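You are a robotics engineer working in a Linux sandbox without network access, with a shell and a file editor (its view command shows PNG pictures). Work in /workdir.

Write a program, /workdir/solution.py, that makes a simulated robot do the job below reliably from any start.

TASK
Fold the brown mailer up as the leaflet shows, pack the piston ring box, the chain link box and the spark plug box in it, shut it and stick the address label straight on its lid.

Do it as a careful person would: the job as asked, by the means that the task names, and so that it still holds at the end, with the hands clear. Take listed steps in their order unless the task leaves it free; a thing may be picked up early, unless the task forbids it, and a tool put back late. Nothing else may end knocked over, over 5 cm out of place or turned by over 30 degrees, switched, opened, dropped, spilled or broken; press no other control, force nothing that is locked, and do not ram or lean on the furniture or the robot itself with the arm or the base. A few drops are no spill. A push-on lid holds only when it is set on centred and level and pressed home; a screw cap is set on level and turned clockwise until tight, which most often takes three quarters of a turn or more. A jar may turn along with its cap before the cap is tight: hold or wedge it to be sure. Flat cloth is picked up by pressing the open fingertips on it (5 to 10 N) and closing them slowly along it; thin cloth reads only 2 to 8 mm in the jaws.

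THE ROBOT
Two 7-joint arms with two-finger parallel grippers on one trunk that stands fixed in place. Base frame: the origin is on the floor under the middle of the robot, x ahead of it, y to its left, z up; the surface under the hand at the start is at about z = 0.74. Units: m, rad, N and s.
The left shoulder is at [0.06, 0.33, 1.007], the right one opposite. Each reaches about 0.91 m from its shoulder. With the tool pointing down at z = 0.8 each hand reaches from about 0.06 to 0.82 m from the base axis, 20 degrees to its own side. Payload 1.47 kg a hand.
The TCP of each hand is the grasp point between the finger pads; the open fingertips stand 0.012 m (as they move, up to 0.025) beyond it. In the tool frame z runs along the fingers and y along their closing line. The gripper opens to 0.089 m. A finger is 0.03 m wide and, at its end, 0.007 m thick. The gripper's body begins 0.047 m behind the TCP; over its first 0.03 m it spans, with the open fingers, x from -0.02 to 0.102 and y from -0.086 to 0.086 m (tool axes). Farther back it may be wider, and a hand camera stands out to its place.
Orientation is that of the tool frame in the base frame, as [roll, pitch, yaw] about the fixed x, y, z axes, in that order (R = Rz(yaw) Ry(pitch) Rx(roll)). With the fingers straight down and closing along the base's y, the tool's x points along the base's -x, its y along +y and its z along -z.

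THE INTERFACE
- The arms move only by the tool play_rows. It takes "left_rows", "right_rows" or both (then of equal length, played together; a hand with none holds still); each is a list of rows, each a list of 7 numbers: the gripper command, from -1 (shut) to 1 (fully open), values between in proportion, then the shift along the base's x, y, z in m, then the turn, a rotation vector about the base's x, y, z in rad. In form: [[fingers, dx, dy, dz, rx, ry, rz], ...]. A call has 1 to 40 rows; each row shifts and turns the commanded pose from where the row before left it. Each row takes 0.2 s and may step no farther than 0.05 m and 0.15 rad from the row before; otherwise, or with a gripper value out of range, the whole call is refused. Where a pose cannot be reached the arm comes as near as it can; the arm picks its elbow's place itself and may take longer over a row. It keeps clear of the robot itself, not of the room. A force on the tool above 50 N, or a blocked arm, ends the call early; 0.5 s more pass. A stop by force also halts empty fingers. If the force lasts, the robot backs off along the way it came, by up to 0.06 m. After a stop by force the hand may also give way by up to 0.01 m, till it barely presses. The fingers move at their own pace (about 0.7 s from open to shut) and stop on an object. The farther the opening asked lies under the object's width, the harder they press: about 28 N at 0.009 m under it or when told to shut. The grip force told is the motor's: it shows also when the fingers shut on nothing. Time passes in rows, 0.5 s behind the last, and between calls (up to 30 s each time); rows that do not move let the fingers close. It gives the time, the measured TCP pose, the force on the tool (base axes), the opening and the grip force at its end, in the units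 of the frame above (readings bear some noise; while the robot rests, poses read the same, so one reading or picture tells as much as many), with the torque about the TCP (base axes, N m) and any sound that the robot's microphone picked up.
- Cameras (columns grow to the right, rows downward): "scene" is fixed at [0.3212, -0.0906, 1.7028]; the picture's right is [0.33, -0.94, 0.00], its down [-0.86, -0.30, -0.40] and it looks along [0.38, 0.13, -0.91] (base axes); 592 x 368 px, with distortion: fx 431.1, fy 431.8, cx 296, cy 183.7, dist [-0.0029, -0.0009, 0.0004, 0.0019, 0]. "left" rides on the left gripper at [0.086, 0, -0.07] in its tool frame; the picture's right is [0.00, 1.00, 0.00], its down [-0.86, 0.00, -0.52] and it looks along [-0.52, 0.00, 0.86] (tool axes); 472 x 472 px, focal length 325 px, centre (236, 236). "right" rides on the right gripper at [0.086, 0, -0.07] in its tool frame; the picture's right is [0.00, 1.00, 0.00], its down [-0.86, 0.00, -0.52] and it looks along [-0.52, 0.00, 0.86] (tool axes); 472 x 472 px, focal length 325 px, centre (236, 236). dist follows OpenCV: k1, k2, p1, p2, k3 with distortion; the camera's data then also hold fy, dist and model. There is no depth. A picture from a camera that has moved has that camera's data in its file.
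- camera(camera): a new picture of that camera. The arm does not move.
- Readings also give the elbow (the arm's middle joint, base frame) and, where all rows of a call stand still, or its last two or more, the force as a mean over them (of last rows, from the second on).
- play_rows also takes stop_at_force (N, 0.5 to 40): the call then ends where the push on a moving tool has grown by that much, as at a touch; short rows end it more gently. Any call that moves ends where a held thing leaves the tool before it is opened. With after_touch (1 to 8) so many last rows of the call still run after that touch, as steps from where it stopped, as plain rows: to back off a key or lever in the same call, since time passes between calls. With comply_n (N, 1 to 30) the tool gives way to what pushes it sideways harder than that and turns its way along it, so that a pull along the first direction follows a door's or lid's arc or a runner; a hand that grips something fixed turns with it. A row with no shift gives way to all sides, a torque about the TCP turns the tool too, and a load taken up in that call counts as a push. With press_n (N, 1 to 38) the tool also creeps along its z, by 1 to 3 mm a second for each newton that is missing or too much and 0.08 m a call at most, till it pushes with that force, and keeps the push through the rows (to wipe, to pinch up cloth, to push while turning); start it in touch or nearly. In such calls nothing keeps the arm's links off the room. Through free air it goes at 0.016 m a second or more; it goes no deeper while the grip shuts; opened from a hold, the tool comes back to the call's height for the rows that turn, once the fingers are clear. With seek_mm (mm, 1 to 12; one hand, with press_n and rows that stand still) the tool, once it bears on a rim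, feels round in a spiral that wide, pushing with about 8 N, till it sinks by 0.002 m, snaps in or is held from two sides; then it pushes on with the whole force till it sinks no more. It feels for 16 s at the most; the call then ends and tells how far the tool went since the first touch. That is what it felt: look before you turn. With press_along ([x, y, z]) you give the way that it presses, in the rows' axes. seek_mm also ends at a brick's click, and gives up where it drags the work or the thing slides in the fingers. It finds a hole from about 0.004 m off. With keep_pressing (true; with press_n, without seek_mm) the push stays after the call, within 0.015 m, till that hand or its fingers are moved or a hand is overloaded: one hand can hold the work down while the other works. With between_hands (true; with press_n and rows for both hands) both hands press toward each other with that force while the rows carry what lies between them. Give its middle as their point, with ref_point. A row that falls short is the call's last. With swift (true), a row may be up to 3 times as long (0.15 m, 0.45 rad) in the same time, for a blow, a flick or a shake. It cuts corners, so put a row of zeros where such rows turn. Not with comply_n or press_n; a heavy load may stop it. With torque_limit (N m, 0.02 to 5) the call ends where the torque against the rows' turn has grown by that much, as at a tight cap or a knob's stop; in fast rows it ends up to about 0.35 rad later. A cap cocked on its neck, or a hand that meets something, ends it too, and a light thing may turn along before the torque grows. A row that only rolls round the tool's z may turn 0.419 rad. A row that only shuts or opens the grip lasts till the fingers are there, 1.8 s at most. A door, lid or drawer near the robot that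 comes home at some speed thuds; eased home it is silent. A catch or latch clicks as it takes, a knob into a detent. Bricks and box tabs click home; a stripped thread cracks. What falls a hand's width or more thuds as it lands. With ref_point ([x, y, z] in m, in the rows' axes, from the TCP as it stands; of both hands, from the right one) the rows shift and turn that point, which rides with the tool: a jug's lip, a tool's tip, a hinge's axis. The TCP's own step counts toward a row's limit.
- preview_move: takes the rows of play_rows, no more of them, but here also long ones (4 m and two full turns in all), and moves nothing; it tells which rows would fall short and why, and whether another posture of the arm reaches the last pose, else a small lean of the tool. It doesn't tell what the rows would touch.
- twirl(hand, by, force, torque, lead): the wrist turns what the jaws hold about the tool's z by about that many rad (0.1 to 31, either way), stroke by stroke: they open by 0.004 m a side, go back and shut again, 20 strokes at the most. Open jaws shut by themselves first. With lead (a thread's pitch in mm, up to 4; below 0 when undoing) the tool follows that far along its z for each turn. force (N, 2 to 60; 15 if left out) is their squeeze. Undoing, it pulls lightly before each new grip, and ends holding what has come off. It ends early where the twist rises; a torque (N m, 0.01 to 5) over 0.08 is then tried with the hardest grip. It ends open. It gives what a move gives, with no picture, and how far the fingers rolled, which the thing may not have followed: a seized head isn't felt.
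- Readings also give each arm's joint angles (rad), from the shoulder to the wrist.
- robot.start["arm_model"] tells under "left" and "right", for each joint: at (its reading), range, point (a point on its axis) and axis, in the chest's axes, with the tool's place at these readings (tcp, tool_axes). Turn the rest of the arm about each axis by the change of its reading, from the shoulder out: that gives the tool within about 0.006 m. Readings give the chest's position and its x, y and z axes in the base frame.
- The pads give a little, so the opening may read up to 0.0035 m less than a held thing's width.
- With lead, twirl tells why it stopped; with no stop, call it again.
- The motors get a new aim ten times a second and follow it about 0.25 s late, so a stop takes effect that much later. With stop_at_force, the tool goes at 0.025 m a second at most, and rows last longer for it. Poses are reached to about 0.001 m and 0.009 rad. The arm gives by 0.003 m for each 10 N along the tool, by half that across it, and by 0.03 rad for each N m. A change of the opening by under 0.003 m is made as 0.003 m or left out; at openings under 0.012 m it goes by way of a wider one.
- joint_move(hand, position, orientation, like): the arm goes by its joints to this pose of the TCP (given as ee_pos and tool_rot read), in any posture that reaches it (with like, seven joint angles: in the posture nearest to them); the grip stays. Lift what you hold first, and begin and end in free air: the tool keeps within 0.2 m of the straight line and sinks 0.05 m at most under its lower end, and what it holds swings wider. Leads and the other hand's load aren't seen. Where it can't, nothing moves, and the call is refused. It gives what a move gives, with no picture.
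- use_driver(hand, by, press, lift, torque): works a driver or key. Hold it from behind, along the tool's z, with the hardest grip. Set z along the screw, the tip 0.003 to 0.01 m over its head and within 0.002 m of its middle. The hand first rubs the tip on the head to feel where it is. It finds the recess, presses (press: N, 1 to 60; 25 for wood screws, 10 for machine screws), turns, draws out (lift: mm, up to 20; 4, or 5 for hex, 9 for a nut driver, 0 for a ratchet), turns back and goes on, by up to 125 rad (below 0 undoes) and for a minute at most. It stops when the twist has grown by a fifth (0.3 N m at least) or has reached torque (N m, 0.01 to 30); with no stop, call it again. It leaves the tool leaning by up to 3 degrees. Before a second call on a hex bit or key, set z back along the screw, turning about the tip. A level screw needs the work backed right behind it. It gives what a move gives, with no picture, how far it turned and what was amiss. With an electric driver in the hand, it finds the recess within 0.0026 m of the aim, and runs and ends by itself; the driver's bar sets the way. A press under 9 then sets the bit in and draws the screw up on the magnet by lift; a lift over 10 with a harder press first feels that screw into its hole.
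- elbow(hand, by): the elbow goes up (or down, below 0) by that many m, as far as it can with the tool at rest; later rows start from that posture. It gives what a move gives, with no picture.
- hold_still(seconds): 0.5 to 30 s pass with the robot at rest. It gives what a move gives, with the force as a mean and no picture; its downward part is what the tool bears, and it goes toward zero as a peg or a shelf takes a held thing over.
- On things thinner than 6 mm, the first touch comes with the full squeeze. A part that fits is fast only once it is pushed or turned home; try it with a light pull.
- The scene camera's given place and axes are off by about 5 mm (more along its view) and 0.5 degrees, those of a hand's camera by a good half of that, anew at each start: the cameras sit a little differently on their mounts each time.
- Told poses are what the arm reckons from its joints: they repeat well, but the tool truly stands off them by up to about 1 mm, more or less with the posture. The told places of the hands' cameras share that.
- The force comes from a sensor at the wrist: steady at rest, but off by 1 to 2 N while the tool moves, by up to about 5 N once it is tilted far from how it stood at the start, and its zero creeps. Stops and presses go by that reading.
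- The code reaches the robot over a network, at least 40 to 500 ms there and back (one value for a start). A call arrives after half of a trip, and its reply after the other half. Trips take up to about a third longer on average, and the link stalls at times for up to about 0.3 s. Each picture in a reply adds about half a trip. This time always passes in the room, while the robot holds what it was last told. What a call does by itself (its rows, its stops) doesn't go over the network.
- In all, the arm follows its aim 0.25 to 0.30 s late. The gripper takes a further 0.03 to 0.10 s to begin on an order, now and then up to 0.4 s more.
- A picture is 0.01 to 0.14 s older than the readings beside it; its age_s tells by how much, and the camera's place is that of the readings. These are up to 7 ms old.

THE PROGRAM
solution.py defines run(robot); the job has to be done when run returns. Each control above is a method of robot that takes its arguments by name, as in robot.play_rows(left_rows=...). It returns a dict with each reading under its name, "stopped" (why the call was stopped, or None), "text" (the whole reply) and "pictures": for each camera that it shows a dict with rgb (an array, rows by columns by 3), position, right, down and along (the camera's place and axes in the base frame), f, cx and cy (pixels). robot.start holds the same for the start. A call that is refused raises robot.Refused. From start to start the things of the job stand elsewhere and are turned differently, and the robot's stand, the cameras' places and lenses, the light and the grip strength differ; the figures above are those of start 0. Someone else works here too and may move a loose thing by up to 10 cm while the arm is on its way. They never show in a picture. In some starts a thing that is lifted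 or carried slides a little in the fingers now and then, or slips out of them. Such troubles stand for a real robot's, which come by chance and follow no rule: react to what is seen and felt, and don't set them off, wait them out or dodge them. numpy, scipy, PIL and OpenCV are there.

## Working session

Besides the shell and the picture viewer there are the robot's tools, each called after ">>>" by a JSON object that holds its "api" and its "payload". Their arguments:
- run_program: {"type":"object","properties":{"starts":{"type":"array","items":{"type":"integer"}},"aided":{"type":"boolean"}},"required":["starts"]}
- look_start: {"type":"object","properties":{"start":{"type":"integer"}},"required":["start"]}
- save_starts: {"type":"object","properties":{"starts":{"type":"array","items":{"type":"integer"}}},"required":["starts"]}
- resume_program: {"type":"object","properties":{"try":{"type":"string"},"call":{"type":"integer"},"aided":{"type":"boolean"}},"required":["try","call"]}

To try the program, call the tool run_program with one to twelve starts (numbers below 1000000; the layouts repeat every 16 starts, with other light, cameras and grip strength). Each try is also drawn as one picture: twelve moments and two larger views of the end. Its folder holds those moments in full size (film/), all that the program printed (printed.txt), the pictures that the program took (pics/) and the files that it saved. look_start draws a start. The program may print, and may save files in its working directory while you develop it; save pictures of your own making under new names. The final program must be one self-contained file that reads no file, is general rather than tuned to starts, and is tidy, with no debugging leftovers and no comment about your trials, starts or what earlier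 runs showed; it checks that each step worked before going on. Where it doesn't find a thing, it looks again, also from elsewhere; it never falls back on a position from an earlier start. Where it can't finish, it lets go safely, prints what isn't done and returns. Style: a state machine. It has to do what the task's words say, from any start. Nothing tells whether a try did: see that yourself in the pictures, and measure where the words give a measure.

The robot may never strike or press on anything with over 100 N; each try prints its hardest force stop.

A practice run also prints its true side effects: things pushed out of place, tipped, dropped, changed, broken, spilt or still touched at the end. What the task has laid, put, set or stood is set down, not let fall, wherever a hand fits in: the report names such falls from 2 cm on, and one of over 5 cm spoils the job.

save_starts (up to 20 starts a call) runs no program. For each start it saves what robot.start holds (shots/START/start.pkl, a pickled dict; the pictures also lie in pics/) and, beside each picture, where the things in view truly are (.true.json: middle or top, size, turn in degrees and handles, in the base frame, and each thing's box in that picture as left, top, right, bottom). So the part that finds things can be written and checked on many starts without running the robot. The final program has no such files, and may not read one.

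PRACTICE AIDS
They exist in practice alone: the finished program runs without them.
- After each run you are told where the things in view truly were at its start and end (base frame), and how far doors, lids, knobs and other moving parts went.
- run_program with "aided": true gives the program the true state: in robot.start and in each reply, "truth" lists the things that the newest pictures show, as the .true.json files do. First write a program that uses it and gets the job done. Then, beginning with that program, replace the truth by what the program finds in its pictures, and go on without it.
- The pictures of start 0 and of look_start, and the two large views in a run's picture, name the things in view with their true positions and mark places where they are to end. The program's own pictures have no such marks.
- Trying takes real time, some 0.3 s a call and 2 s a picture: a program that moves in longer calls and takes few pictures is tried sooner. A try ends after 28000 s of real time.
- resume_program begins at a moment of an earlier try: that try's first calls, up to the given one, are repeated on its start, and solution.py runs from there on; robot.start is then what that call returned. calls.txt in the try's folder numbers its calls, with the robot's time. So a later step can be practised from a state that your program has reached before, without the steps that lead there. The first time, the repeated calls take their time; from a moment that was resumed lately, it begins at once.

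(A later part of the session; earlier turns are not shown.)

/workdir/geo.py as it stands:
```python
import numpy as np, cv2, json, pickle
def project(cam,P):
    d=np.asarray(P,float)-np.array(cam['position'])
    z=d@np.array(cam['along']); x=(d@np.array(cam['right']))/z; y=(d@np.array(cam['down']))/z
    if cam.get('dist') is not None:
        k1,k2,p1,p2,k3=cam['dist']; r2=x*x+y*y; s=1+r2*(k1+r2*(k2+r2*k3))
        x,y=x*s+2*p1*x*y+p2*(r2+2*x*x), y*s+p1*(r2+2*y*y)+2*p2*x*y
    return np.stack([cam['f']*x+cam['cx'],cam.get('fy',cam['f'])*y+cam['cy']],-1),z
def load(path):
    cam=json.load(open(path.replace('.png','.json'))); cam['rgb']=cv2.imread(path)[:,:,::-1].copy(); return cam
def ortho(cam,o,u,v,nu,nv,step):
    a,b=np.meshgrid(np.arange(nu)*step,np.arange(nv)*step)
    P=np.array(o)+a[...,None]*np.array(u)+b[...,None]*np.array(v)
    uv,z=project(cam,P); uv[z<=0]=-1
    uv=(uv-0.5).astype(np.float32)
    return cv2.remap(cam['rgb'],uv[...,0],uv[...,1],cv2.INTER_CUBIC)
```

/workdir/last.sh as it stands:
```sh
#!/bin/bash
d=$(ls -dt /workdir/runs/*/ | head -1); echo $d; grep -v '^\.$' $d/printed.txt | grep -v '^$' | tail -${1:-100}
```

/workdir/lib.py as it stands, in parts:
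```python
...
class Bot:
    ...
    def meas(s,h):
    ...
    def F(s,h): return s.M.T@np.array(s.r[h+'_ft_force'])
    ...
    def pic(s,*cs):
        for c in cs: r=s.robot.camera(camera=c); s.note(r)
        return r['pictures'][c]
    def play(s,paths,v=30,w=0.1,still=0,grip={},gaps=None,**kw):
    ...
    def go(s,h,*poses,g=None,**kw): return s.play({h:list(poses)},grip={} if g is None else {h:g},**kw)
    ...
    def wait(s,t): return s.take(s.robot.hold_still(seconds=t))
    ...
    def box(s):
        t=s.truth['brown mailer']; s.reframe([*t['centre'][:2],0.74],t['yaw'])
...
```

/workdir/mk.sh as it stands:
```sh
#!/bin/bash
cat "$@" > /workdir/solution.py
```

View /workdir/start0/pics/000_scene.png

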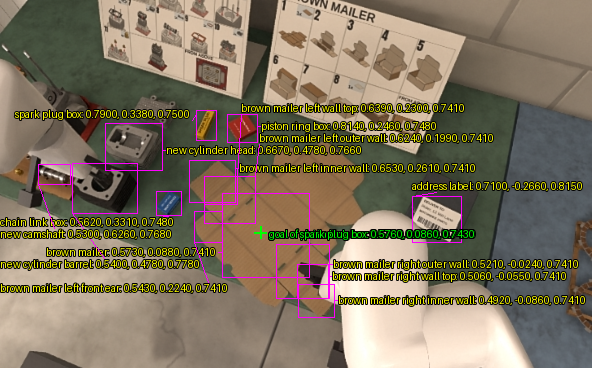

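```bash
cd /workdir && cat runs/016_start14/calls.txt | head -60; ./last.sh 60; ls runs/016_start14/film; cat shots/14/pics/000_scene.true.json | head -80
```

```text
1 6.8 s play_rows
2 6.9 s camera
3 9.6 s play_rows
4 10.4 s play_rows
5 11.8 s play_rows
6 14.2 s play_rows
7 15.3 s play_rows
8 16.3 s play_rows
9 17.4 s play_rows
10 18.4 s play_rows
11 19.4 s play_rows
12 20.5 s play_rows
13 21.5 s play_rows
14 22.6 s play_rows
15 23.6 s play_rows
16 24.6 s play_rows
17 25.7 s play_rows
18 26.7 s play_rows
19 27.8 s play_rows
20 28.8 s play_rows
21 29.9 s play_rows
22 30.9 s play_rows
23 32.8 s play_rows
/workdir/runs/016_start14/
in 14 6 y -128.8 z -0.3 lean 1.0 | F -17.2 9.1 | FW -0.0 edge z -0.0 0 0.741
  3 y -127.9 z 0.0 lean 1.2 | F -14.0 1.4 | FW 0.0 edge z 0.0 0 0.742
  5 y -127.5 z 1.6 lean 1.2 | F -12.5 -0.6 | FW 1.6 edge z 1.7 0 0.742
  7 y -127.3 z 3.6 lean 1.2 | F -12.5 -0.7 | FW 3.4 edge z 3.7 0 0.743
  9 y -127.1 z 5.5 lean 1.2 | F -12.5 -0.8 | FW 5.1 edge z 5.6 0 0.744
  10 y -126.7 z 6.5 lean 1.2 | F -12.4 -0.9 | FW 6.0 edge z 6.5 0 0.745
  11 y -126.6 z 7.4 lean 1.3 | F -13.0 -0.9 | FW 6.9 edge z 7.5 0 0.745
  12 y -126.6 z 7.8 lean 1.3 | F -13.0 -0.8 | FW 7.5 edge z 8.2 0 0.746
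  13 y -126.3 z 9.8 lean 1.3 | F -13.0 -0.9 | FW 9.1 edge z 9.9 0 0.746
  14 y -126.1 z 10.5 lean 1.3 | F -13.2 -1.0 | FW 9.7 edge z 10.5 0 0.747
  15 y -125.7 z 11.4 lean 1.3 | F -13.3 -1.0 | FW 10.5 edge z 11.4 0 0.747
  16 y -125.7 z 12.3 lean 1.3 | F -13.2 -1.0 | FW 11.5 edge z 12.5 0 0.748
  18 y -125.0 z 14.7 lean 1.3 | F -12.9 -0.9 | FW 13.6 edge z 14.7 0 0.749
  20 y -124.3 z 16.8 lean 1.4 | F -14.3 -0.7 | FW 15.6 edge z 16.8 0 0.75
  25 y -122.6 z 21.8 lean 1.4 | F -15.6 0.9 | FW 20.3 edge z 21.7 0 0.752
  35 y -116.6 z 34.1 lean 1.2 | F -15.5 5.0 | FW 32.9 edge z 33.9 0 0.758
  45 y -107.2 z 45.7 lean 0.8 | F -14.2 9.4 | FW 46.8 edge z 45.6 0 0.764
rel y -124.7 z 54.5 lean 0.1 | F 0.2 0.0 | FW 18.7 edge z 20.0 0 0.752
00_0s.png
01_7s.png
02_7s.png
03_7s.png
04_14s.png
05_14s.png
06_19s.png
07_19s.png
08_25s.png
09_30s.png
10_30s.png
11_33s.png
{"time_s": 0.0, "things": [{"name": "brown mailer", "centre": [0.528, 0.063, 0.741], "size": [0.181, 0.108, 0.003], "yaw": -91.0, "tilt": 0, "foot_top_z": [0.74, 0.743], "box": [268, 180, 350, 248]}, {"name": "piston ring box", "centre": [0.742, 0.257, 0.748], "size": [0.056, 0.056, 0.016], "yaw": -129.0, "tilt": 0, "foot_top_z": [0.74, 0.756], "box": [191, 160, 218, 186]}, {"name": "brown mailer inside", "top": [0.532, 0.062, 0.743], "size": [0.137, 0.081], "yaw": -91.0}, {"name": "chain link box", "centre": [0.659, 0.275, 0.748], "size": [0.05, 0.032, 0.016], "yaw": -154.0, "tilt": 0, "foot_top_z": [0.74, 0.756], "box": [199, 193, 224, 215]}, {"name": "spark plug box", "centre": [0.634, 0.371, 0.75], "size": [0.078, 0.02, 0.02], "yaw": 124.0, "tilt": 0, "foot_top_z": [0.74, 0.76], "box": [168, 214, 193, 246]}, {"name": "address label", "centre": [0.582, -0.234, 0.815], "size": [0.09, 0.07, 0.0], "yaw": -118.0, "tilt": 0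, "foot_top_z": [0.815, 0.816], "box": [387, 123, 424, 150]}, {"name": "brown mailer right front ear", "centre": [0.442, -0.047, 0.741], "handles": [[0.445, -0.066, 0.741]], "moves": "turns", "axis": [-1.0, 0.02, 0.0], "pivot": [0.44, -0.024, 0.741], "now": -0.0, "shut_open": [90.0, 0.0], "box": [349, 211, 374, 239]}, {"name": "brown mailer right wall top", "centre": [0.525, -0.095, 0.741], "moves": "turns", "axis": [-1.0, 0.02, 0.0], "pivot": [0.525, -0.091, 0.741], "now": 0.0, "shut_open": [90.0, 0.0], "box": [353, 170, 373, 206]}, {"name": "brown mailer right inner wall", "centre": [0.525, -0.129, 0.741], "handles": [[0.524, -0.152, 0.741]], "moves": "turns", "axis": [-1.0, 0.02, 0.0], "pivot": [0.525, -0.098, 0.741], "now": 0.0, "shut_open": [90.0, 0.0], "box": [355, 162, 392, 205]}, {"name": "brown mailer right outer wall", "centre": [0.526, -0.06, 0.741], "moves": "turns", "axis": [-1.0, 0.02, 0.0], "pivot": [0.526, -0.028, 0.741], "now": -0.0, "shut_open": [90.0, 0.0], "box": [331, 170, 372, 217]}, {"name": "new camshaft", "centre": [0.43, 0.676, 0.768], "size": [0.08, 0.032, 0.032], "yaw": -90.0, "tilt": 0, "foot_top_z": [0.752, 0.784], "box": [74, 351, 111, 372]}, {"name": "brown mailer right back ear", "centre": [0.61, -0.05, 0.741], "handles": [[0.606, -0.068, 0.741]], "moves": "turns", "axis": [-1.0, 0.02, 0.0], "pivot": [0.613, -0.026, 0.741], "now": 0.0, "shut_open": [90.0, 0.0], "box": [320, 157, 346, 180]}, {"name": "brown mailer front wall", "centre": [0.443, 0.064, 0.741], "moves": "turns", "axis": [0.02, 1.0, 0.0], "pivot": [0.474, 0.063, 0.741], "now": 0.0, "shut_open": [90.0, 0.0], "box": [286, 218, 360, 271]}, {"name": "label feeder", "centre": [0.625, -0.257, 0.777], "size": [0.12, 0.118, 0.075], "yaw": -118.0, "tilt": 0, "foot_top_z": [0.74, 0.815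], "box": [376, 97, 429, 147]}, {"name": "new cylinder barrel", "centre": [0.44, 0.528, 0.778], "size": [0.11, 0.092, 0.076], "yaw": -90.0, "tilt": 0, "foot_top_z": [0.74, 0.816], "box": [117, 303, 178, 360]}, {"name": "dowel block", "centre": [0.43, 0.757, 0.749], "size": [0.29, 0.084, 0.019], "yaw": -90.0, "tilt": 0, "foot_top_z": [0.74, 0.759], "box": [38, 333, 129, 372]}]}
```

View /workdir/runs/016_start14/film.png

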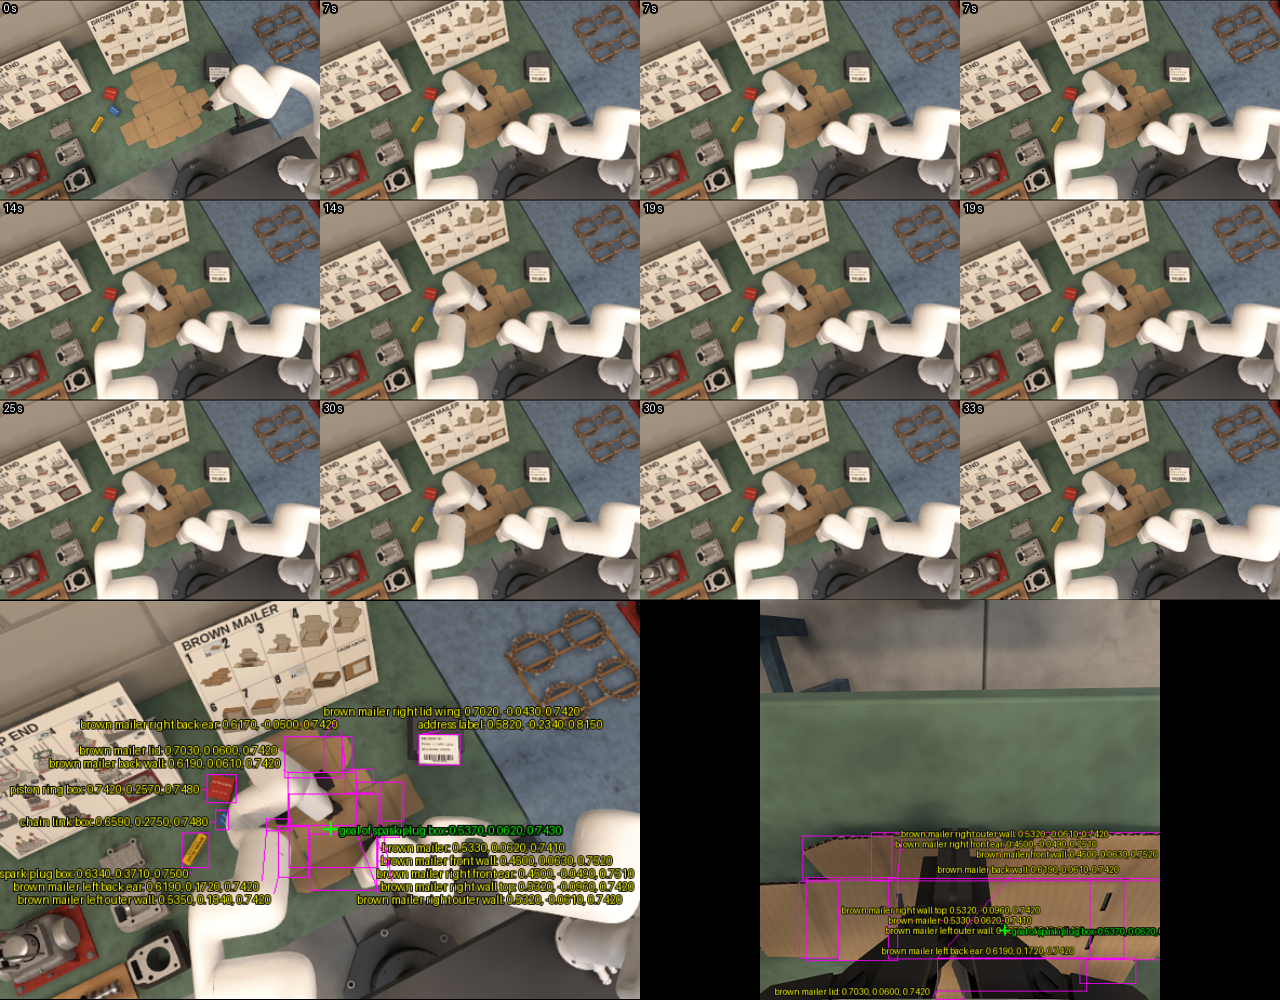

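```bash
cd /workdir && cat > e.py <<'EOF'
def run(robot):
    b=Bot(robot); b.box()
    b.play({'left':[[-250,0,250,0,0,180],[30,45,150,-25,25,180],[30,45,12,-25,25,180]],'right':[[200,-100,250,0,0,270],[40,-140,150,10,0,270],[40,-137,5,0,0,270]]},grip={'left':0,'right':0},w=0.14)
    b.pic('scene')
    b.go('left',[30,38,-9,-25,25,180],v=3,still=2)
    FW=lambda:b.truth['front wall']['now']
    def line(tag):
        m=b.meas('right'); F=b.F('right'); print(tag,'t%.0f y %.1f z %.1f | F %.1f %.1f | FW %.1f'%(b.r['t'],m[1],m[2],F[1],F[2],FW()), b.truth['brown mailer']['tilt'], b.truth['brown mailer']['centre'])
    at=lambda y,z:[40,y-15,z,0,0,270]
    b.go('right',at(-122,-1.0),v=2); e=-116.5+14
    b.go('right',at(e,-1.5),v=3,still=2)
    b.go('right',*[at(e+62*(1-np.cos(t)),62*np.sin(t)) for t in np.radians(np.linspace(0,40,9)[1:])],v=4); line('40')
    b.go('right',at(-85,40),at(-57,40),v=6,still=2); line('90')
    b.go('right',at(-120,40),v=10,still=2); line('rel')
    b.wait(10); line('10s')
    b.go('right',at(-57,40),v=10,still=2); line('90')
    b.wait(20); line('held 20')
    b.go('right',at(-120,40),v=10,still=2); line('rel')
    b.go('right',at(-35,40),v=10,still=2); line('120')
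    b.go('right',at(-120,40),v=10,still=2); line('rel')
    b.go('right',at(-30,40),at(-12,28),v=10,still=2); line('150')
    b.go('right',at(-30,40),at(-120,40),v=10,still=2); line('rel')
    b.go('right',at(-30,40),at(-12,28),at(-8,12),v=10,still=2); line('170')
    b.go('right',at(-12,28),at(-30,40),at(-120,40),v=10,still=2); line('rel')
    b.go('right',at(-30,40),at(-12,28),at(-8,12),at(-8,2),v=6,still=2); line('180')
    b.go('right',at(-12,28),at(-30,40),at(-120,40),v=10,still=2); line('rel')
    b.go('right',at(-30,40),at(-12,28),at(-8,12),at(-8,5),at(-30,3),at(-32,-3),v=6,still=2); line('crease')
    b.go('right',at(-32,20),at(-40,40),at(-120,40),v=10,still=2); line('rel')
    b.wait(20); line('20s')
EOF
./mk.sh lib.py e.py
```

```text
(no output)
```

>>> {"api": "run_program", "payload": {"starts": [14], "aided": true}}

```text
start 14: the program ran to its end; ended at 120 s after 23 calls; force stops 0; side effects: parcel is still touched; picture: runs/017_start14/film.png
truly, at the start (base frame, m): brown mailer middle [0.528, 0.063, 0.741], turned -91.0 degrees; piston ring box middle [0.742, 0.257, 0.748], turned -129.0 degrees; brown mailer inside top [0.532, 0.062, 0.743], turned -91.0 degrees; chain link box middle [0.659, 0.275, 0.748], turned -154.0 degrees; spark plug box middle [0.634, 0.371, 0.75], turned 124.0 degrees; address label middle [0.582, -0.234, 0.815], turned -118.0 degrees; brown mailer right front ear middle [0.442, -0.047, 0.741], turned to -0.0 degrees (shut 90.0, open 0.0); brown mailer right wall top middle [0.525, -0.095, 0.741], turned to 0.0 degrees (shut 90.0, open 0.0); brown mailer right inner wall middle [0.525, -0.129, 0.741], turned to 0.0 degrees (shut 90.0, open 0.0); brown mailer right outer wall middle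 [0.526, -0.06, 0.741], turned to -0.0 degrees (shut 90.0, open 0.0); new camshaft middle [0.43, 0.676, 0.768], turned -90.0 degrees; brown mailer right back ear middle [0.61, -0.05, 0.741], turned to 0.0 degrees (shut 90.0, open 0.0); brown mailer front wall middle [0.443, 0.064, 0.741], turned to 0.0 degrees (shut 90.0, open 0.0); label feeder middle [0.625, -0.257, 0.777], turned -118.0 degrees; new cylinder barrel middle [0.44, 0.528, 0.778], turned -90.0 degrees; dowel block middle [0.43, 0.757, 0.749], turned -90.0 degrees
truly, at the end (base frame, m): brown mailer middle [0.533, 0.062, 0.741], turned -91.0 degrees; piston ring box middle [0.742, 0.257, 0.748], turned -129.0 degrees; brown mailer inside top [0.537, 0.061, 0.743], turned -91.0 degrees; chain link box middle [0.659, 0.275, 0.748], turned -154.0 degrees; spark plug box middle [0.634, 0.371, 0.75], turned 124.0 degrees; address label middle [0.582, -0.234, 0.815], turned -118.0 degrees; brown mailer back wall middle [0.619, 0.061, 0.742], turned to 0.1 degrees (shut 90.0, open 0.0); brown mailer front wall middle [0.449, 0.062, 0.748], turned to 11.2 degrees (shut 90.0, open 0.0); brown mailer right back ear middle [0.616, -0.051, 0.742], turned to 0.1 degrees (shut 90.0, open 0.0); brown mailer right front ear middle [0.449, -0.049, 0.747], turned to -0.0 degrees (shut 90.0, open 0.0); brown mailer right outer wall middle [0.532, -0.061, 0.742], turned to 0.6 degrees (shut 90.0, open 0.0); brown mailer lid middle [0.703, 0.06, 0.742], turned to -0.2 degrees (shut 90.0, open 0.0); brown mailer left back ear middle [0.619, 0.172, 0.742], turned to 0.1 degrees (shut 90.0, open 0.0); brown mailer right lid wing middle [0.702, -0.043, 0.742], turned to -0.0 degrees (shut 90.0, open 0.0); brown mailer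 right wall top middle [0.532, -0.096, 0.742], turned to -0.0 degrees (shut 90.0, open 0.0); brown mailer left outer wall middle [0.535, 0.184, 0.742], turned to 0.2 degrees (shut 90.0, open 0.0)
truly, parts that move: brown mailer right front ear turns from 90 (shut) to 0 (open) degrees: -0 at the start, -0 to -0 on the way, -0 at the end; brown mailer right wall top turns from 90 (shut) to 0 (open) degrees: 0 at the start, 0 to 0 on the way, -0 at the end; brown mailer right inner wall turns from 90 (shut) to 0 (open) degrees: 0 at the start, 0 to 0 on the way, 0 at the end; brown mailer right outer wall turns from 90 (shut) to 0 (open) degrees: -0 at the start, -0 to 0.7 on the way, 0.6 at the end; brown mailer right back ear turns from 90 (shut) to 0 (open) degrees: 0 at the start, 0 to 0.1 on the way, 0.1 at the end; brown mailer front wall turns from 90 (shut) to 0 (open) degrees: 0 at the start, 0 to 38.6 on the way, 11.2 at the end; brown mailer back wall turns from 90 (shut) to 0 (open) degrees: -0 at the start, -0 to 0.2 on the way, 0.1 at the end; brown mailer lid turns from 90 (shut) to 0 (open) degrees: -0 at the start, -0.2 to -0 on the way, -0.2 at the end
40 t17 y -112.5 z 39.5 | F -15.6 7.2 | FW 38.6 0 [0.534, 0.062, 0.741]
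90 t20 y -72.2 z 40.8 | F -0.0 -0.1 | FW 14.4 0 [0.535, 0.062, 0.741]
rel t22 y -135.3 z 40.5 | F 0.2 -0.2 | FW 14.4 0 [0.535, 0.062, 0.741]
10s t33 y -135.3 z 40.5 | F 0.2 -0.1 | FW 14.4 0 [0.535, 0.062, 0.741]
90 t35 y -72.7 z 40.4 | F 0.1 -0.1 | FW 14.4 0 [0.535, 0.062, 0.741]
held 20 t56 y -72.8 z 40.4 | F 0.0 -0.2 | FW 14.4 0 [0.534, 0.062, 0.741]
rel t58 y -135.2 z 40.1 | F 0.3 0.1 | FW 14.4 0 [0.534, 0.062, 0.741]
120 t61 y -50.4 z 40.3 | F -0.0 0.0 | FW 14.4 0 [0.534, 0.062, 0.741]
rel t64 y -135.3 z 39.7 | F 0.2 0.0 | FW 14.4 0 [0.534, 0.062, 0.741]
150 t67 y -27.1 z 28.2 | F 0.1 -0.1 | FW 14.4 0 [0.534, 0.062, 0.741]
rel t71 y -135.5 z 40.4 | F 0.4 0.1 | FW 14.4 0 [0.534, 0.062, 0.741]
170 t74 y -23.1 z 12.4 | F 0.1 0.2 | FW 14.4 0 [0.534, 0.062, 0.741]
rel t78 y -135.4 z 40.8 | F 0.3 -0.1 | FW 14.4 0 [0.534, 0.062, 0.741]
180 t84 y -23.0 z 2.7 | F 0.4 0.4 | FW 14.4 0 [0.534, 0.062, 0.741]
rel t88 y -135.2 z 40.0 | F 0.4 0.1 | FW 14.4 0 [0.534, 0.062, 0.741]
crease t95 y -43.8 z 3.1 | F 2.7 8.4 | FW 4.0 0 [0.534, 0.062, 0.741]
rel t99 y -135.1 z 40.0 | F 0.3 0.0 | FW 11.1 0 [0.534, 0.062, 0.741]
20s t120 y -135.1 z 39.9 | F 0.3 0.1 | FW 11.2 0 [0.533, 0.062, 0.741]
```

```bash
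cd /workdir && python3 - <<'EOF'
s=open('e.py').read()
s=s.replace("""    b.go('right',at(-85,40),at(-57,40),v=6,still=2); line('90')
    b.go('right',at(-120,40),v=10,still=2); line('rel')
    b.wait(10); line('10s')
    b.go('right',at(-57,40),v=10,still=2); line('90')
""","""    b.go('right',at(-122,40),at(-122,1),v=10); line('rel')
    b.go('right',at(-103,1),v=4); line('in')
    b.go('right',at(-98,12),at(-88,24),v=5); line('up')
    b.go('right',at(-55,30),v=6,still=2); line('90')
    b.go('right',at(-120,20),v=10,still=2); line('rel')
    b.go('right',at(-55,20),v=10,still=2); line('90')
""").replace("at(-120,40)","at(-120,20)").replace("b.go('right',at(-35,40)","b.go('right',at(-55,20),at(-35,40)").replace("b.go('right',at(-30,40),at(-12,28)","b.go('right',at(-55,20),at(-30,40),at(-12,28)")
open('e.py','w').write(s)
EOF
./mk.sh lib.py e.py
```

```text
(no output)
```

>>> {"api": "run_program", "payload": {"starts": [14], "aided": true}}

```text
start 14: the program ran to its end; ended at 118 s after 25 calls; force stops 0; side effects: parcel is still touched; picture: runs/018_start14/film.png
truly, at the start (base frame, m): brown mailer middle [0.528, 0.063, 0.741], turned -91.0 degrees; piston ring box middle [0.742, 0.257, 0.748], turned -129.0 degrees; brown mailer inside top [0.532, 0.062, 0.743], turned -91.0 degrees; chain link box middle [0.659, 0.275, 0.748], turned -154.0 degrees; spark plug box middle [0.634, 0.371, 0.75], turned 124.0 degrees; address label middle [0.582, -0.234, 0.815], turned -118.0 degrees; brown mailer right front ear middle [0.442, -0.047, 0.741], turned to -0.0 degrees (shut 90.0, open 0.0); brown mailer right wall top middle [0.525, -0.095, 0.741], turned to 0.0 degrees (shut 90.0, open 0.0); brown mailer right inner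 wall middle [0.525, -0.129, 0.741], turned to 0.0 degrees (shut 90.0, open 0.0); brown mailer right outer wall middle [0.526, -0.06, 0.741], turned to -0.0 degrees (shut 90.0, open 0.0); new camshaft middle [0.43, 0.676, 0.768], turned -90.0 degrees; brown mailer right back ear middle [0.61, -0.05, 0.741], turned to 0.0 degrees (shut 90.0, open 0.0); brown mailer front wall middle [0.443, 0.064, 0.741], turned to 0.0 degrees (shut 90.0, open 0.0); label feeder middle [0.625, -0.257, 0.777], turned -118.0 degrees; new cylinder barrel middle [0.44, 0.528, 0.778], turned -90.0 degrees; dowel block middle [0.43, 0.757, 0.749], turned -90.0 degrees
truly, at the end (base frame, m): brown mailer middle [0.533, 0.061, 0.741], turned -90.0 degrees; piston ring box middle [0.742, 0.257, 0.748], turned -129.0 degrees; brown mailer inside top [0.537, 0.061, 0.743], turned -90.0 degrees; chain link box middle [0.659, 0.275, 0.748], turned -154.0 degrees; spark plug box middle [0.634, 0.371, 0.75], turned 124.0 degrees; address label middle [0.582, -0.234, 0.815], turned -118.0 degrees; brown mailer back wall middle [0.618, 0.061, 0.742], turned to 0.1 degrees (shut 90.0, open 0.0); brown mailer front wall middle [0.48, 0.061, 0.773], turned to 92.1 degrees (shut 90.0, open 0.0); brown mailer right back ear middle [0.616, -0.05, 0.742], turned to 0.1 degrees (shut 90.0, open 0.0); brown mailer right front ear middle [0.464, -0.044, 0.772], turned to -39.3 degrees (shut 90.0, open 0.0); brown mailer right outer wall middle [0.532, -0.061, 0.742], turned to 0.1 degrees (shut 90.0, open 0.0); brown mailer lid middle [0.702, 0.061, 0.742], turned to -0.1 degrees (shut 90.0, open 0.0); brown mailer left back ear middle [0.617, 0.172, 0.742], turned to 0.1 degrees (shut 90.0, open 0.0);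 brown mailer right lid wing middle [0.702, -0.042, 0.742], turned to 0.0 degrees (shut 90.0, open 0.0); brown mailer right wall top middle [0.532, -0.096, 0.742], turned to -0.0 degrees (shut 90.0, open 0.0); brown mailer left outer wall middle [0.533, 0.184, 0.742], turned to 0.1 degrees (shut 90.0, open 0.0)
truly, parts that move: brown mailer right front ear turns from 90 (shut) to 0 (open) degrees: -0 at the start, -78.4 to 0.1 on the way, -39.3 at the end; brown mailer right wall top turns from 90 (shut) to 0 (open) degrees: 0 at the start, 0 to 0 on the way, -0 at the end; brown mailer right inner wall turns from 90 (shut) to 0 (open) degrees: 0 at the start, 0 to 0 on the way, 0 at the end; brown mailer right outer wall turns from 90 (shut) to 0 (open) degrees: -0 at the start, -0 to 1.3 on the way, 0.1 at the end; brown mailer right back ear turns from 90 (shut) to 0 (open) degrees: 0 at the start, 0 to 0.1 on the way, 0.1 at the end; brown mailer front wall turns from 90 (shut) to 0 (open) degrees: 0 at the start, 0 to 161.4 on the way, 92.1 at the end; brown mailer back wall turns from 90 (shut) to 0 (open) degrees: -0 at the start, -0 to 5 on the way, 0.1 at the end; brown mailer lid turns from 90 (shut) to 0 (open) degrees: -0 at the start, -0.2 to -0 on the way, -0.1 at the end
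40 t17 y -111.9 z 39.8 | F -14.9 7.6 | FW 38.9 0 [0.534, 0.062, 0.741]
rel t20 y -137.5 z 1.6 | F 0.1 -0.1 | FW 14.3 0 [0.534, 0.062, 0.741]
in t21 y -124.3 z 0.0 | F -9.1 2.0 | FW 12.6 0 [0.534, 0.062, 0.741]
up t23 y -109.4 z 25.0 | F -11.4 5.1 | FW 42.9 0 [0.534, 0.062, 0.741]
90 t26 y -71.7 z 30.4 | F -3.0 0.4 | FW 83.1 0 [0.534, 0.062, 0.742]
rel t28 y -135.2 z 20.8 | F 0.2 0.0 | FW 40.6 0 [0.534, 0.062, 0.741]
90 t30 y -70.7 z 20.8 | F -2.8 1.4 | FW 84.7 0 [0.534, 0.062, 0.741]
held 20 t51 y -70.6 z 20.5 | F -2.5 1.2 | FW 85.1 0 [0.534, 0.062, 0.741]
rel t53 y -135.2 z 20.4 | F 0.1 -0.1 | FW 48.9 0 [0.534, 0.062, 0.741]
120 t56 y -54.3 z 37.8 | F -5.9 -0.8 | FW 105.2 5 [0.534, 0.062, 0.746]
rel t59 y -135.6 z 20.2 | F 0.2 0.1 | FW 54.0 0 [0.534, 0.061, 0.741]
150 t63 y -31.5 z 29.7 | F -9.0 4.1 | FW 139.8 0 [0.533, 0.061, 0.741]
rel t67 y -135.0 z 20.4 | F 0.4 -0.2 | FW 71.8 0 [0.533, 0.061, 0.741]
170 t71 y -26.2 z 22.2 | F -14.3 19.4 | FW 151.6 0 [0.533, 0.061, 0.741]
rel t75 y -135.4 z 20.4 | F 0.2 0.1 | FW 80.5 0 [0.533, 0.061, 0.741]
180 t81 y -22.0 z 16.0 | F -10.8 23.8 | FW 161.4 0 [0.533, 0.061, 0.741]
rel t86 y -135.5 z 20.5 | F 0.4 -0.1 | FW 88.2 0 [0.533, 0.061, 0.741]
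crease t93 y -38.7 z 11.4 | F 1.9 19.1 | FW 159.0 0 [0.533, 0.061, 0.741]
rel t97 y -135.4 z 20.3 | F 0.4 0.0 | FW 92.1 0 [0.533, 0.061, 0.741]
20s t118 y -135.4 z 20.2 | F 0.3 0.0 | FW 92.1 0 [0.533, 0.061, 0.741]
```

```bash
cd /workdir
ls -t tmp | head -40; ls runs/00[2-4]*/pics | head -60
```

```text
a.png
b.png
leaf.png
m_scene1.png
m_scene0.png
runs/002_start0/pics:
000_left.json
000_left.png
000_right.json
000_right.png
000_scene.json
000_scene.png
003_scene.json
003_scene.png
005_right.json
005_right.png
007_right.json
007_right.png
010_right.json
010_right.png
012_right.json
012_right.png
014_right.json
014_right.png
017_right.json
017_right.png
019_right.json
019_right.png
022_right.json
022_right.png
026_left.json
026_left.png
028_left.json
028_left.png
029_right.json
029_right.png
032_left.json
032_left.png
034_left.json
034_left.png
035_scene.json
035_scene.png

runs/003_start15/pics:
000_left.json
000_left.png
000_right.json
000_right.png
000_scene.json
000_scene.png
002_scene.json
002_scene.png
003_left.json
003_left.png
004_right.json
004_right.png
013_right.json
013_right.png
027_right.json
027_right.png
028_scene.json
028_scene.png

runs/004_start15/pics:
000_left.json
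```

```bash
cd /workdir && cat > e.py <<'EOF'
def run(robot):
    b=Bot(robot); b.box()
    b.play({'left':[[-350,0,300,0,0,180]],'right':[[200,-100,250,0,0,90]]},grip={'left':89,'right':89},w=0.14)
    for x,y,z in[(0,60,330),(130,-20,100),(90,-90,70),(90,80,70),(80,180,70),(0,230,90),(0,-90,80),(170,0,60),(80,0,50)]:
        b.go('right',[x,y+5,z,0,-25,90],v=45,w=0.14,still=1); b.pic('right')
EOF
./mk.sh lib.py e.py
```

```text
(no output)
```

>>> {"api": "run_program", "payload": {"starts": [14], "aided": true}}

```text
start 14: the program ran to its end; ended at 23 s after 19 calls; force stops 0; side effects: none; picture: runs/019_start14/film.png
truly, at the start (base frame, m): brown mailer middle [0.528, 0.063, 0.741], turned -91.0 degrees; piston ring box middle [0.742, 0.257, 0.748], turned -129.0 degrees; brown mailer inside top [0.532, 0.062, 0.743], turned -91.0 degrees; chain link box middle [0.659, 0.275, 0.748], turned -154.0 degrees; spark plug box middle [0.634, 0.371, 0.75], turned 124.0 degrees; address label middle [0.582, -0.234, 0.815], turned -118.0 degrees; brown mailer right front ear middle [0.442, -0.047, 0.741], turned to -0.0 degrees (shut 90.0, open 0.0); brown mailer right wall top middle [0.525, -0.095, 0.741], turned to 0.0 degrees (shut 90.0, open 0.0); brown mailer right inner wall middle [0.525, -0.129, 0.741], turned to 0.0 degrees (shut 90.0, open 0.0); brown mailer right outer wall middle [0.526, -0.06, 0.741], turned to -0.0 degrees (shut 90.0, open 0.0); new camshaft middle [0.43, 0.676, 0.768], turned -90.0 degrees; brown mailer right back ear middle [0.61, -0.05, 0.741], turned to 0.0 degrees (shut 90.0, open 0.0); brown mailer front wall middle [0.443, 0.064, 0.741], turned to 0.0 degrees (shut 90.0, open 0.0); label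 feeder middle [0.625, -0.257, 0.777], turned -118.0 degrees; new cylinder barrel middle [0.44, 0.528, 0.778], turned -90.0 degrees; dowel block middle [0.43, 0.757, 0.749], turned -90.0 degrees
truly, at the end (base frame, m): brown mailer middle [0.528, 0.063, 0.741], turned -91.0 degrees; piston ring box middle [0.742, 0.257, 0.748], turned -129.0 degrees; brown mailer inside top [0.532, 0.062, 0.743], turned -91.0 degrees; chain link box middle [0.659, 0.275, 0.748], turned -154.0 degrees; spark plug box middle [0.634, 0.371, 0.75], turned 124.0 degrees; address label middle [0.582, -0.234, 0.815], turned -118.0 degrees; brown mailer right outer wall middle [0.526, -0.06, 0.741], turned to -0.0 degrees (shut 90.0, open 0.0); brown mailer right wall top middle [0.525, -0.095, 0.741], turned to 0.0 degrees (shut 90.0, open 0.0); brown mailer right front ear middle [0.442, -0.047, 0.741], turned to -0.0 degrees (shut 90.0, open 0.0); brown mailer right back ear middle [0.61, -0.05, 0.741], turned to 0.0 degrees (shut 90.0, open 0.0); brown mailer right inner wall middle [0.525, -0.129, 0.741], turned to 0.0 degrees (shut 90.0, open 0.0); brown mailer front wall middle [0.443, 0.064, 0.741], turned to 0.0 degrees (shut 90.0, open 0.0); brown mailer back wall middle [0.613, 0.061, 0.741], turned to -0.0 degrees (shut 90.0, open 0.0); brown mailer right lid wing middle [0.696, -0.043, 0.741], turned to 0.0 degrees (shut 90.0, open 0.0); brown mailer lid middle [0.697, 0.06, 0.741], turned to -0.0 degrees (shut 90.0, open 0.0); brown mailer left outer wall middle [0.53, 0.185, 0.741], turned to -0.0 degrees (shut 90.0, open 0.0)
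truly, parts that move: brown mailer right front ear turns from 90 (shut) to 0 (open) degrees: -0 at the start, -0 to -0 on the way, -0 at the end; brown mailer right wall top turns from 90 (shut) to 0 (open) degrees: 0 at the start, 0 to 0 on the way, 0 at the end; brown mailer right inner wall turns from 90 (shut) to 0 (open) degrees: 0 at the start, 0 to 0 on the way, 0 at the end; brown mailer right outer wall turns from 90 (shut) to 0 (open) degrees: -0 at the start, -0 to -0 on the way, -0 at the end; brown mailer right back ear turns from 90 (shut) to 0 (open) degrees: 0 at the start, 0 to 0 on the way, 0 at the end; brown mailer front wall turns from 90 (shut) to 0 (open) degrees: 0 at the start, 0 to 0 on the way, 0 at the end; brown mailer left inner wall turns from 90 (shut) to 0 (open) degrees: 0 at the start, 0 to 0 on the way, 0 at the end; brown mailer back wall turns from 90 (shut) to 0 (open) degrees: -0 at the start, -0 to -0 on the way, -0 at the end
```

```bash
cd /workdir && cat > tmp/o.py <<'EOF'
import sys,glob; sys.path.insert(0,'/workdir')
from geo import *
fs=sorted(glob.glob('runs/019_start14/pics/0*_right.png'))[1:]
c=np.array([0.528,0.063,0.743]); a=np.radians(-91); u=np.array([np.cos(a),np.sin(a),0]); v=np.array([-np.sin(a),np.cos(a),0])
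def view(f,x0,x1,y0,y1,s,grid=10):
    cam=load(f); im=ortho(cam,c+u*x0/1000+v*y1/1000,u,-v,int((x1-x0)*s),int((y1-y0)*s),0.001/s)[:,:,::-1].copy()
    for x in range(int(np.ceil(x0/grid))*grid,x1,grid):
        cv2.line(im,(int((x-x0)*s),0),(int((x-x0)*s),6),(255,255,255),1)
        if x%(2*grid)==0: cv2.putText(im,str(x),(int((x-x0)*s)-10,18),0,0.35,(0,255,255),1)
        for y in range(int(np.ceil(y0/grid))*grid,y1,grid): im[min(int((y1-y)*s),im.shape[0]-1),int((x-x0)*s)]=(255,255,255)
    for y in range(int(np.ceil(y0/grid))*grid,y1,grid):
        if y%(2*grid)==0: cv2.putText(im,str(y),(0,int((y1-y)*s)+4),0,0.35,(0,255,255),1)
    return im
print(fs)
cv2.imwrite('tmp/a.png',view(fs[0],-240,240,-130,290,2.4,20))
cv2.imwrite('tmp/b.png',np.vstack([np.hstack([view(fs[2],60,160,-130,-30,5),view(fs[3],60,160,30,130,5),view(fs[7],140,240,-20,80,5)]),np.hstack([view(fs[4],50,150,110,230,5)[:600],view(fs[5],0,100,180,300,5),view(fs[8],50,150,-60,60,5)])]))
EOF
python3 tmp/o.py
```

```text
['runs/019_start14/pics/004_right.png', 'runs/019_start14/pics/006_right.png', 'runs/019_start14/pics/009_right.png', 'runs/019_start14/pics/011_right.png', 'runs/019_start14/pics/013_right.png', 'runs/019_start14/pics/016_right.png', 'runs/019_start14/pics/018_right.png', 'runs/019_start14/pics/020_right.png', 'runs/019_start14/pics/023_right.png']
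```

View /workdir/tmp/a.png

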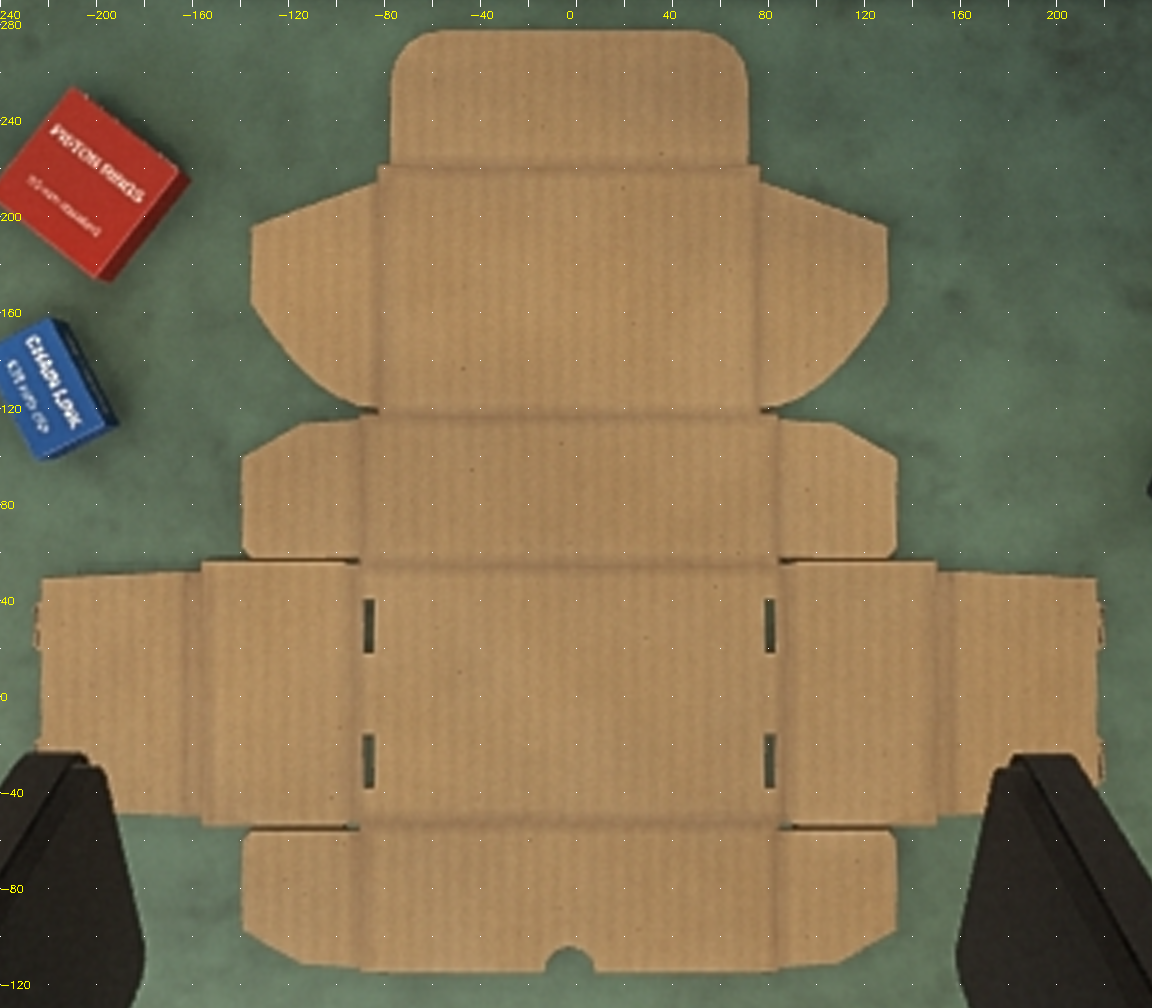

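View /workdir/tmp/b.png

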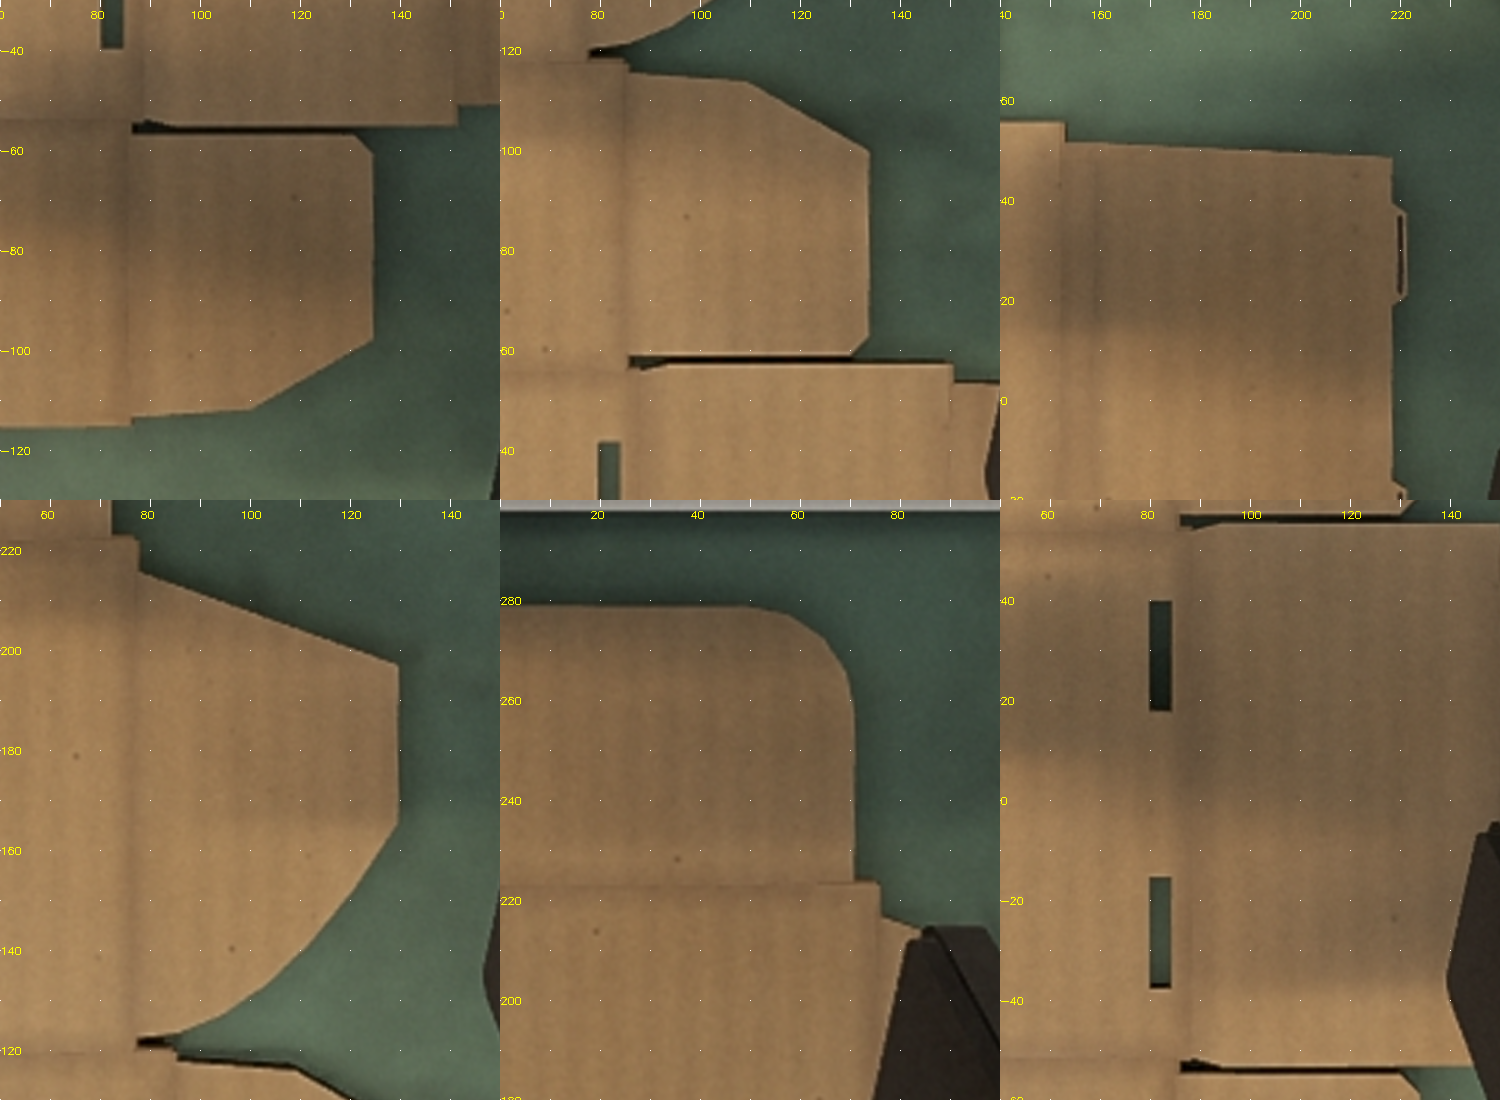

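```bash
cd /workdir
cat > tmp/map.py <<'EOF'
import json,glob,numpy as np,cv2
half=[(0,-105),(10,-115),(87.5,-115),(111.5,-112),(136,-98),(136,-56),(153.5,-55.5),(154,-51.5),(220,-48.5),(220,48.5),(154,51.5),(153.5,55.5),(136,56),(136,98),(111.5,112),(87.5,116),(90,122),(105,131),(120,146),(132.5,164),(132.5,195),(79.5,214.5),(74.5,222),(74.5,262),(58,277)]
out=np.array(half+[(-x,y) for x,y in half[::-1]])/1000
edge={2:.24,**{k:.35 for k in(1,3,4,5,9,13,14)},**{k:.39 for k in(7,8,10,11,12)},**{k:.45 for k in(0,6,15)}}
S=300; ims=[]
for n in range(16):
    T={}
    for f in glob.glob(f'shots/{n}/pics/*.true.json'):
        for t in json.load(open(f))['things']: T[t['name']]=t
    im=np.full((int(0.9*S),int(1.2*S),3),255,np.uint8)
    px=lambda P:np.int32(np.round(np.stack([(0.62-P[...,1])*S,(1.0-P[...,0])*S],-1)))
    def poly(t,pts,col):
        a=np.radians(t['yaw']); R=np.array([[np.cos(a),-np.sin(a)],[np.sin(a),np.cos(a)]])
        cv2.fillPoly(im,[px(pts@R.T+t['centre'][:2])],col)
    for x in np.arange(0.2,1,0.1): cv2.line(im,tuple(px(np.array([x,1.]))),tuple(px(np.array([x,-1.]))),(225,225,225))
    for y in np.arange(-0.5,0.61,0.1): cv2.line(im,tuple(px(np.array([0,y]))),tuple(px(np.array([1,y]))),(225,225,225) if abs(y)>0.01 else (150,150,150))
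    cv2.line(im,tuple(px(np.array([edge[n],1.]))),tuple(px(np.array([edge[n],-1.]))),(0,120,0))
    for k,t in T.items():
        if k=='brown mailer': poly(t,out,(110,160,200))
    for k,t in T.items():
        if 'mailer' in k or 'size' not in t or 'centre' not in t: continue
        col={'piston ring box':(0,0,220),'chain link box':(220,80,0),'spark plug box':(0,200,230),'address label':(200,0,200)}.get(k,(120,120,120))
        poly(t,np.array([[1,1],[1,-1],[-1,-1],[-1,1]])*np.array(t['size'][:2])/2,col)
    for sy in(.33,-.33): cv2.circle(im,tuple(px(np.array([0.06,sy]))),int(0.70*S),(0,160,0))
    cv2.putText(im,str(n),(5,20),0,0.7,(0,0,0),2); im[:,-1]=0; im[-1]=0; ims.append(im)
    print(n,edge[n],T['brown mailer']['centre'][:2],T['brown mailer']['yaw'],'label',T.get('address label',{}).get('centre'),T.get('address label',{}).get('yaw'),[k for k in T if 'mailer' not in k and 'box' not in k and 'label' not in k][:8] if n==0 else '')
cv2.imwrite('tmp/a.png',np.vstack([np.hstack(ims[i:i+4]) for i in range(0,16,4)]))
EOF
python3 tmp/map.py
```

```text
0 0.45 [0.573, 0.088] -115.0 label [0.71, -0.266, 0.815] -100.0 ['new cylinder barrel', 'new cylinder head', 'new camshaft']
1 0.35 [0.454, -0.142] -81.0 label [0.594, -0.346, 0.815] -84.0 
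2 0.24 [0.335, -0.14] -88.0 label [0.588, -0.335, 0.815] -90.0 
3 0.35 [0.561, -0.011] 15.0 label [0.636, -0.201, 0.815] -124.0 
4 0.35 [0.493, 0.032] -105.0 label [0.555, -0.32, 0.815] -98.0 
5 0.35 [0.454, -0.033] -110.0 label [0.577, -0.332, 0.815] -113.0 
6 0.45 [0.583, -0.064] -56.0 label [0.746, -0.373, 0.815] -63.0 
7 0.39 [0.565, 0.049] -79.0 label [0.692, -0.225, 0.815] -80.0 
8 0.39 [0.614, 0.048] -125.0 label [0.713, -0.229, 0.815] -103.0 
9 0.35 [0.48, 0.109] -78.0 label [0.66, -0.214, 0.815] -121.0 
10 0.39 [0.562, -0.09] -113.0 label [0.534, -0.377, 0.815] -95.0 
11 0.39 [0.572, -0.012] -108.0 label [0.642, -0.333, 0.815] -122.0 
12 0.39 [0.585, 0.001] -29.0 label [0.699, -0.335, 0.815] -56.0 
13 0.35 [0.459, -0.053] -94.0 label [0.638, -0.281, 0.815] -114.0 
14 0.35 [0.528, 0.063] -91.0 label [0.582, -0.234, 0.815] -118.0 
15 0.45 [0.562, 0.033] -107.0 label [0.692, -0.324, 0.815] -97.0 
```

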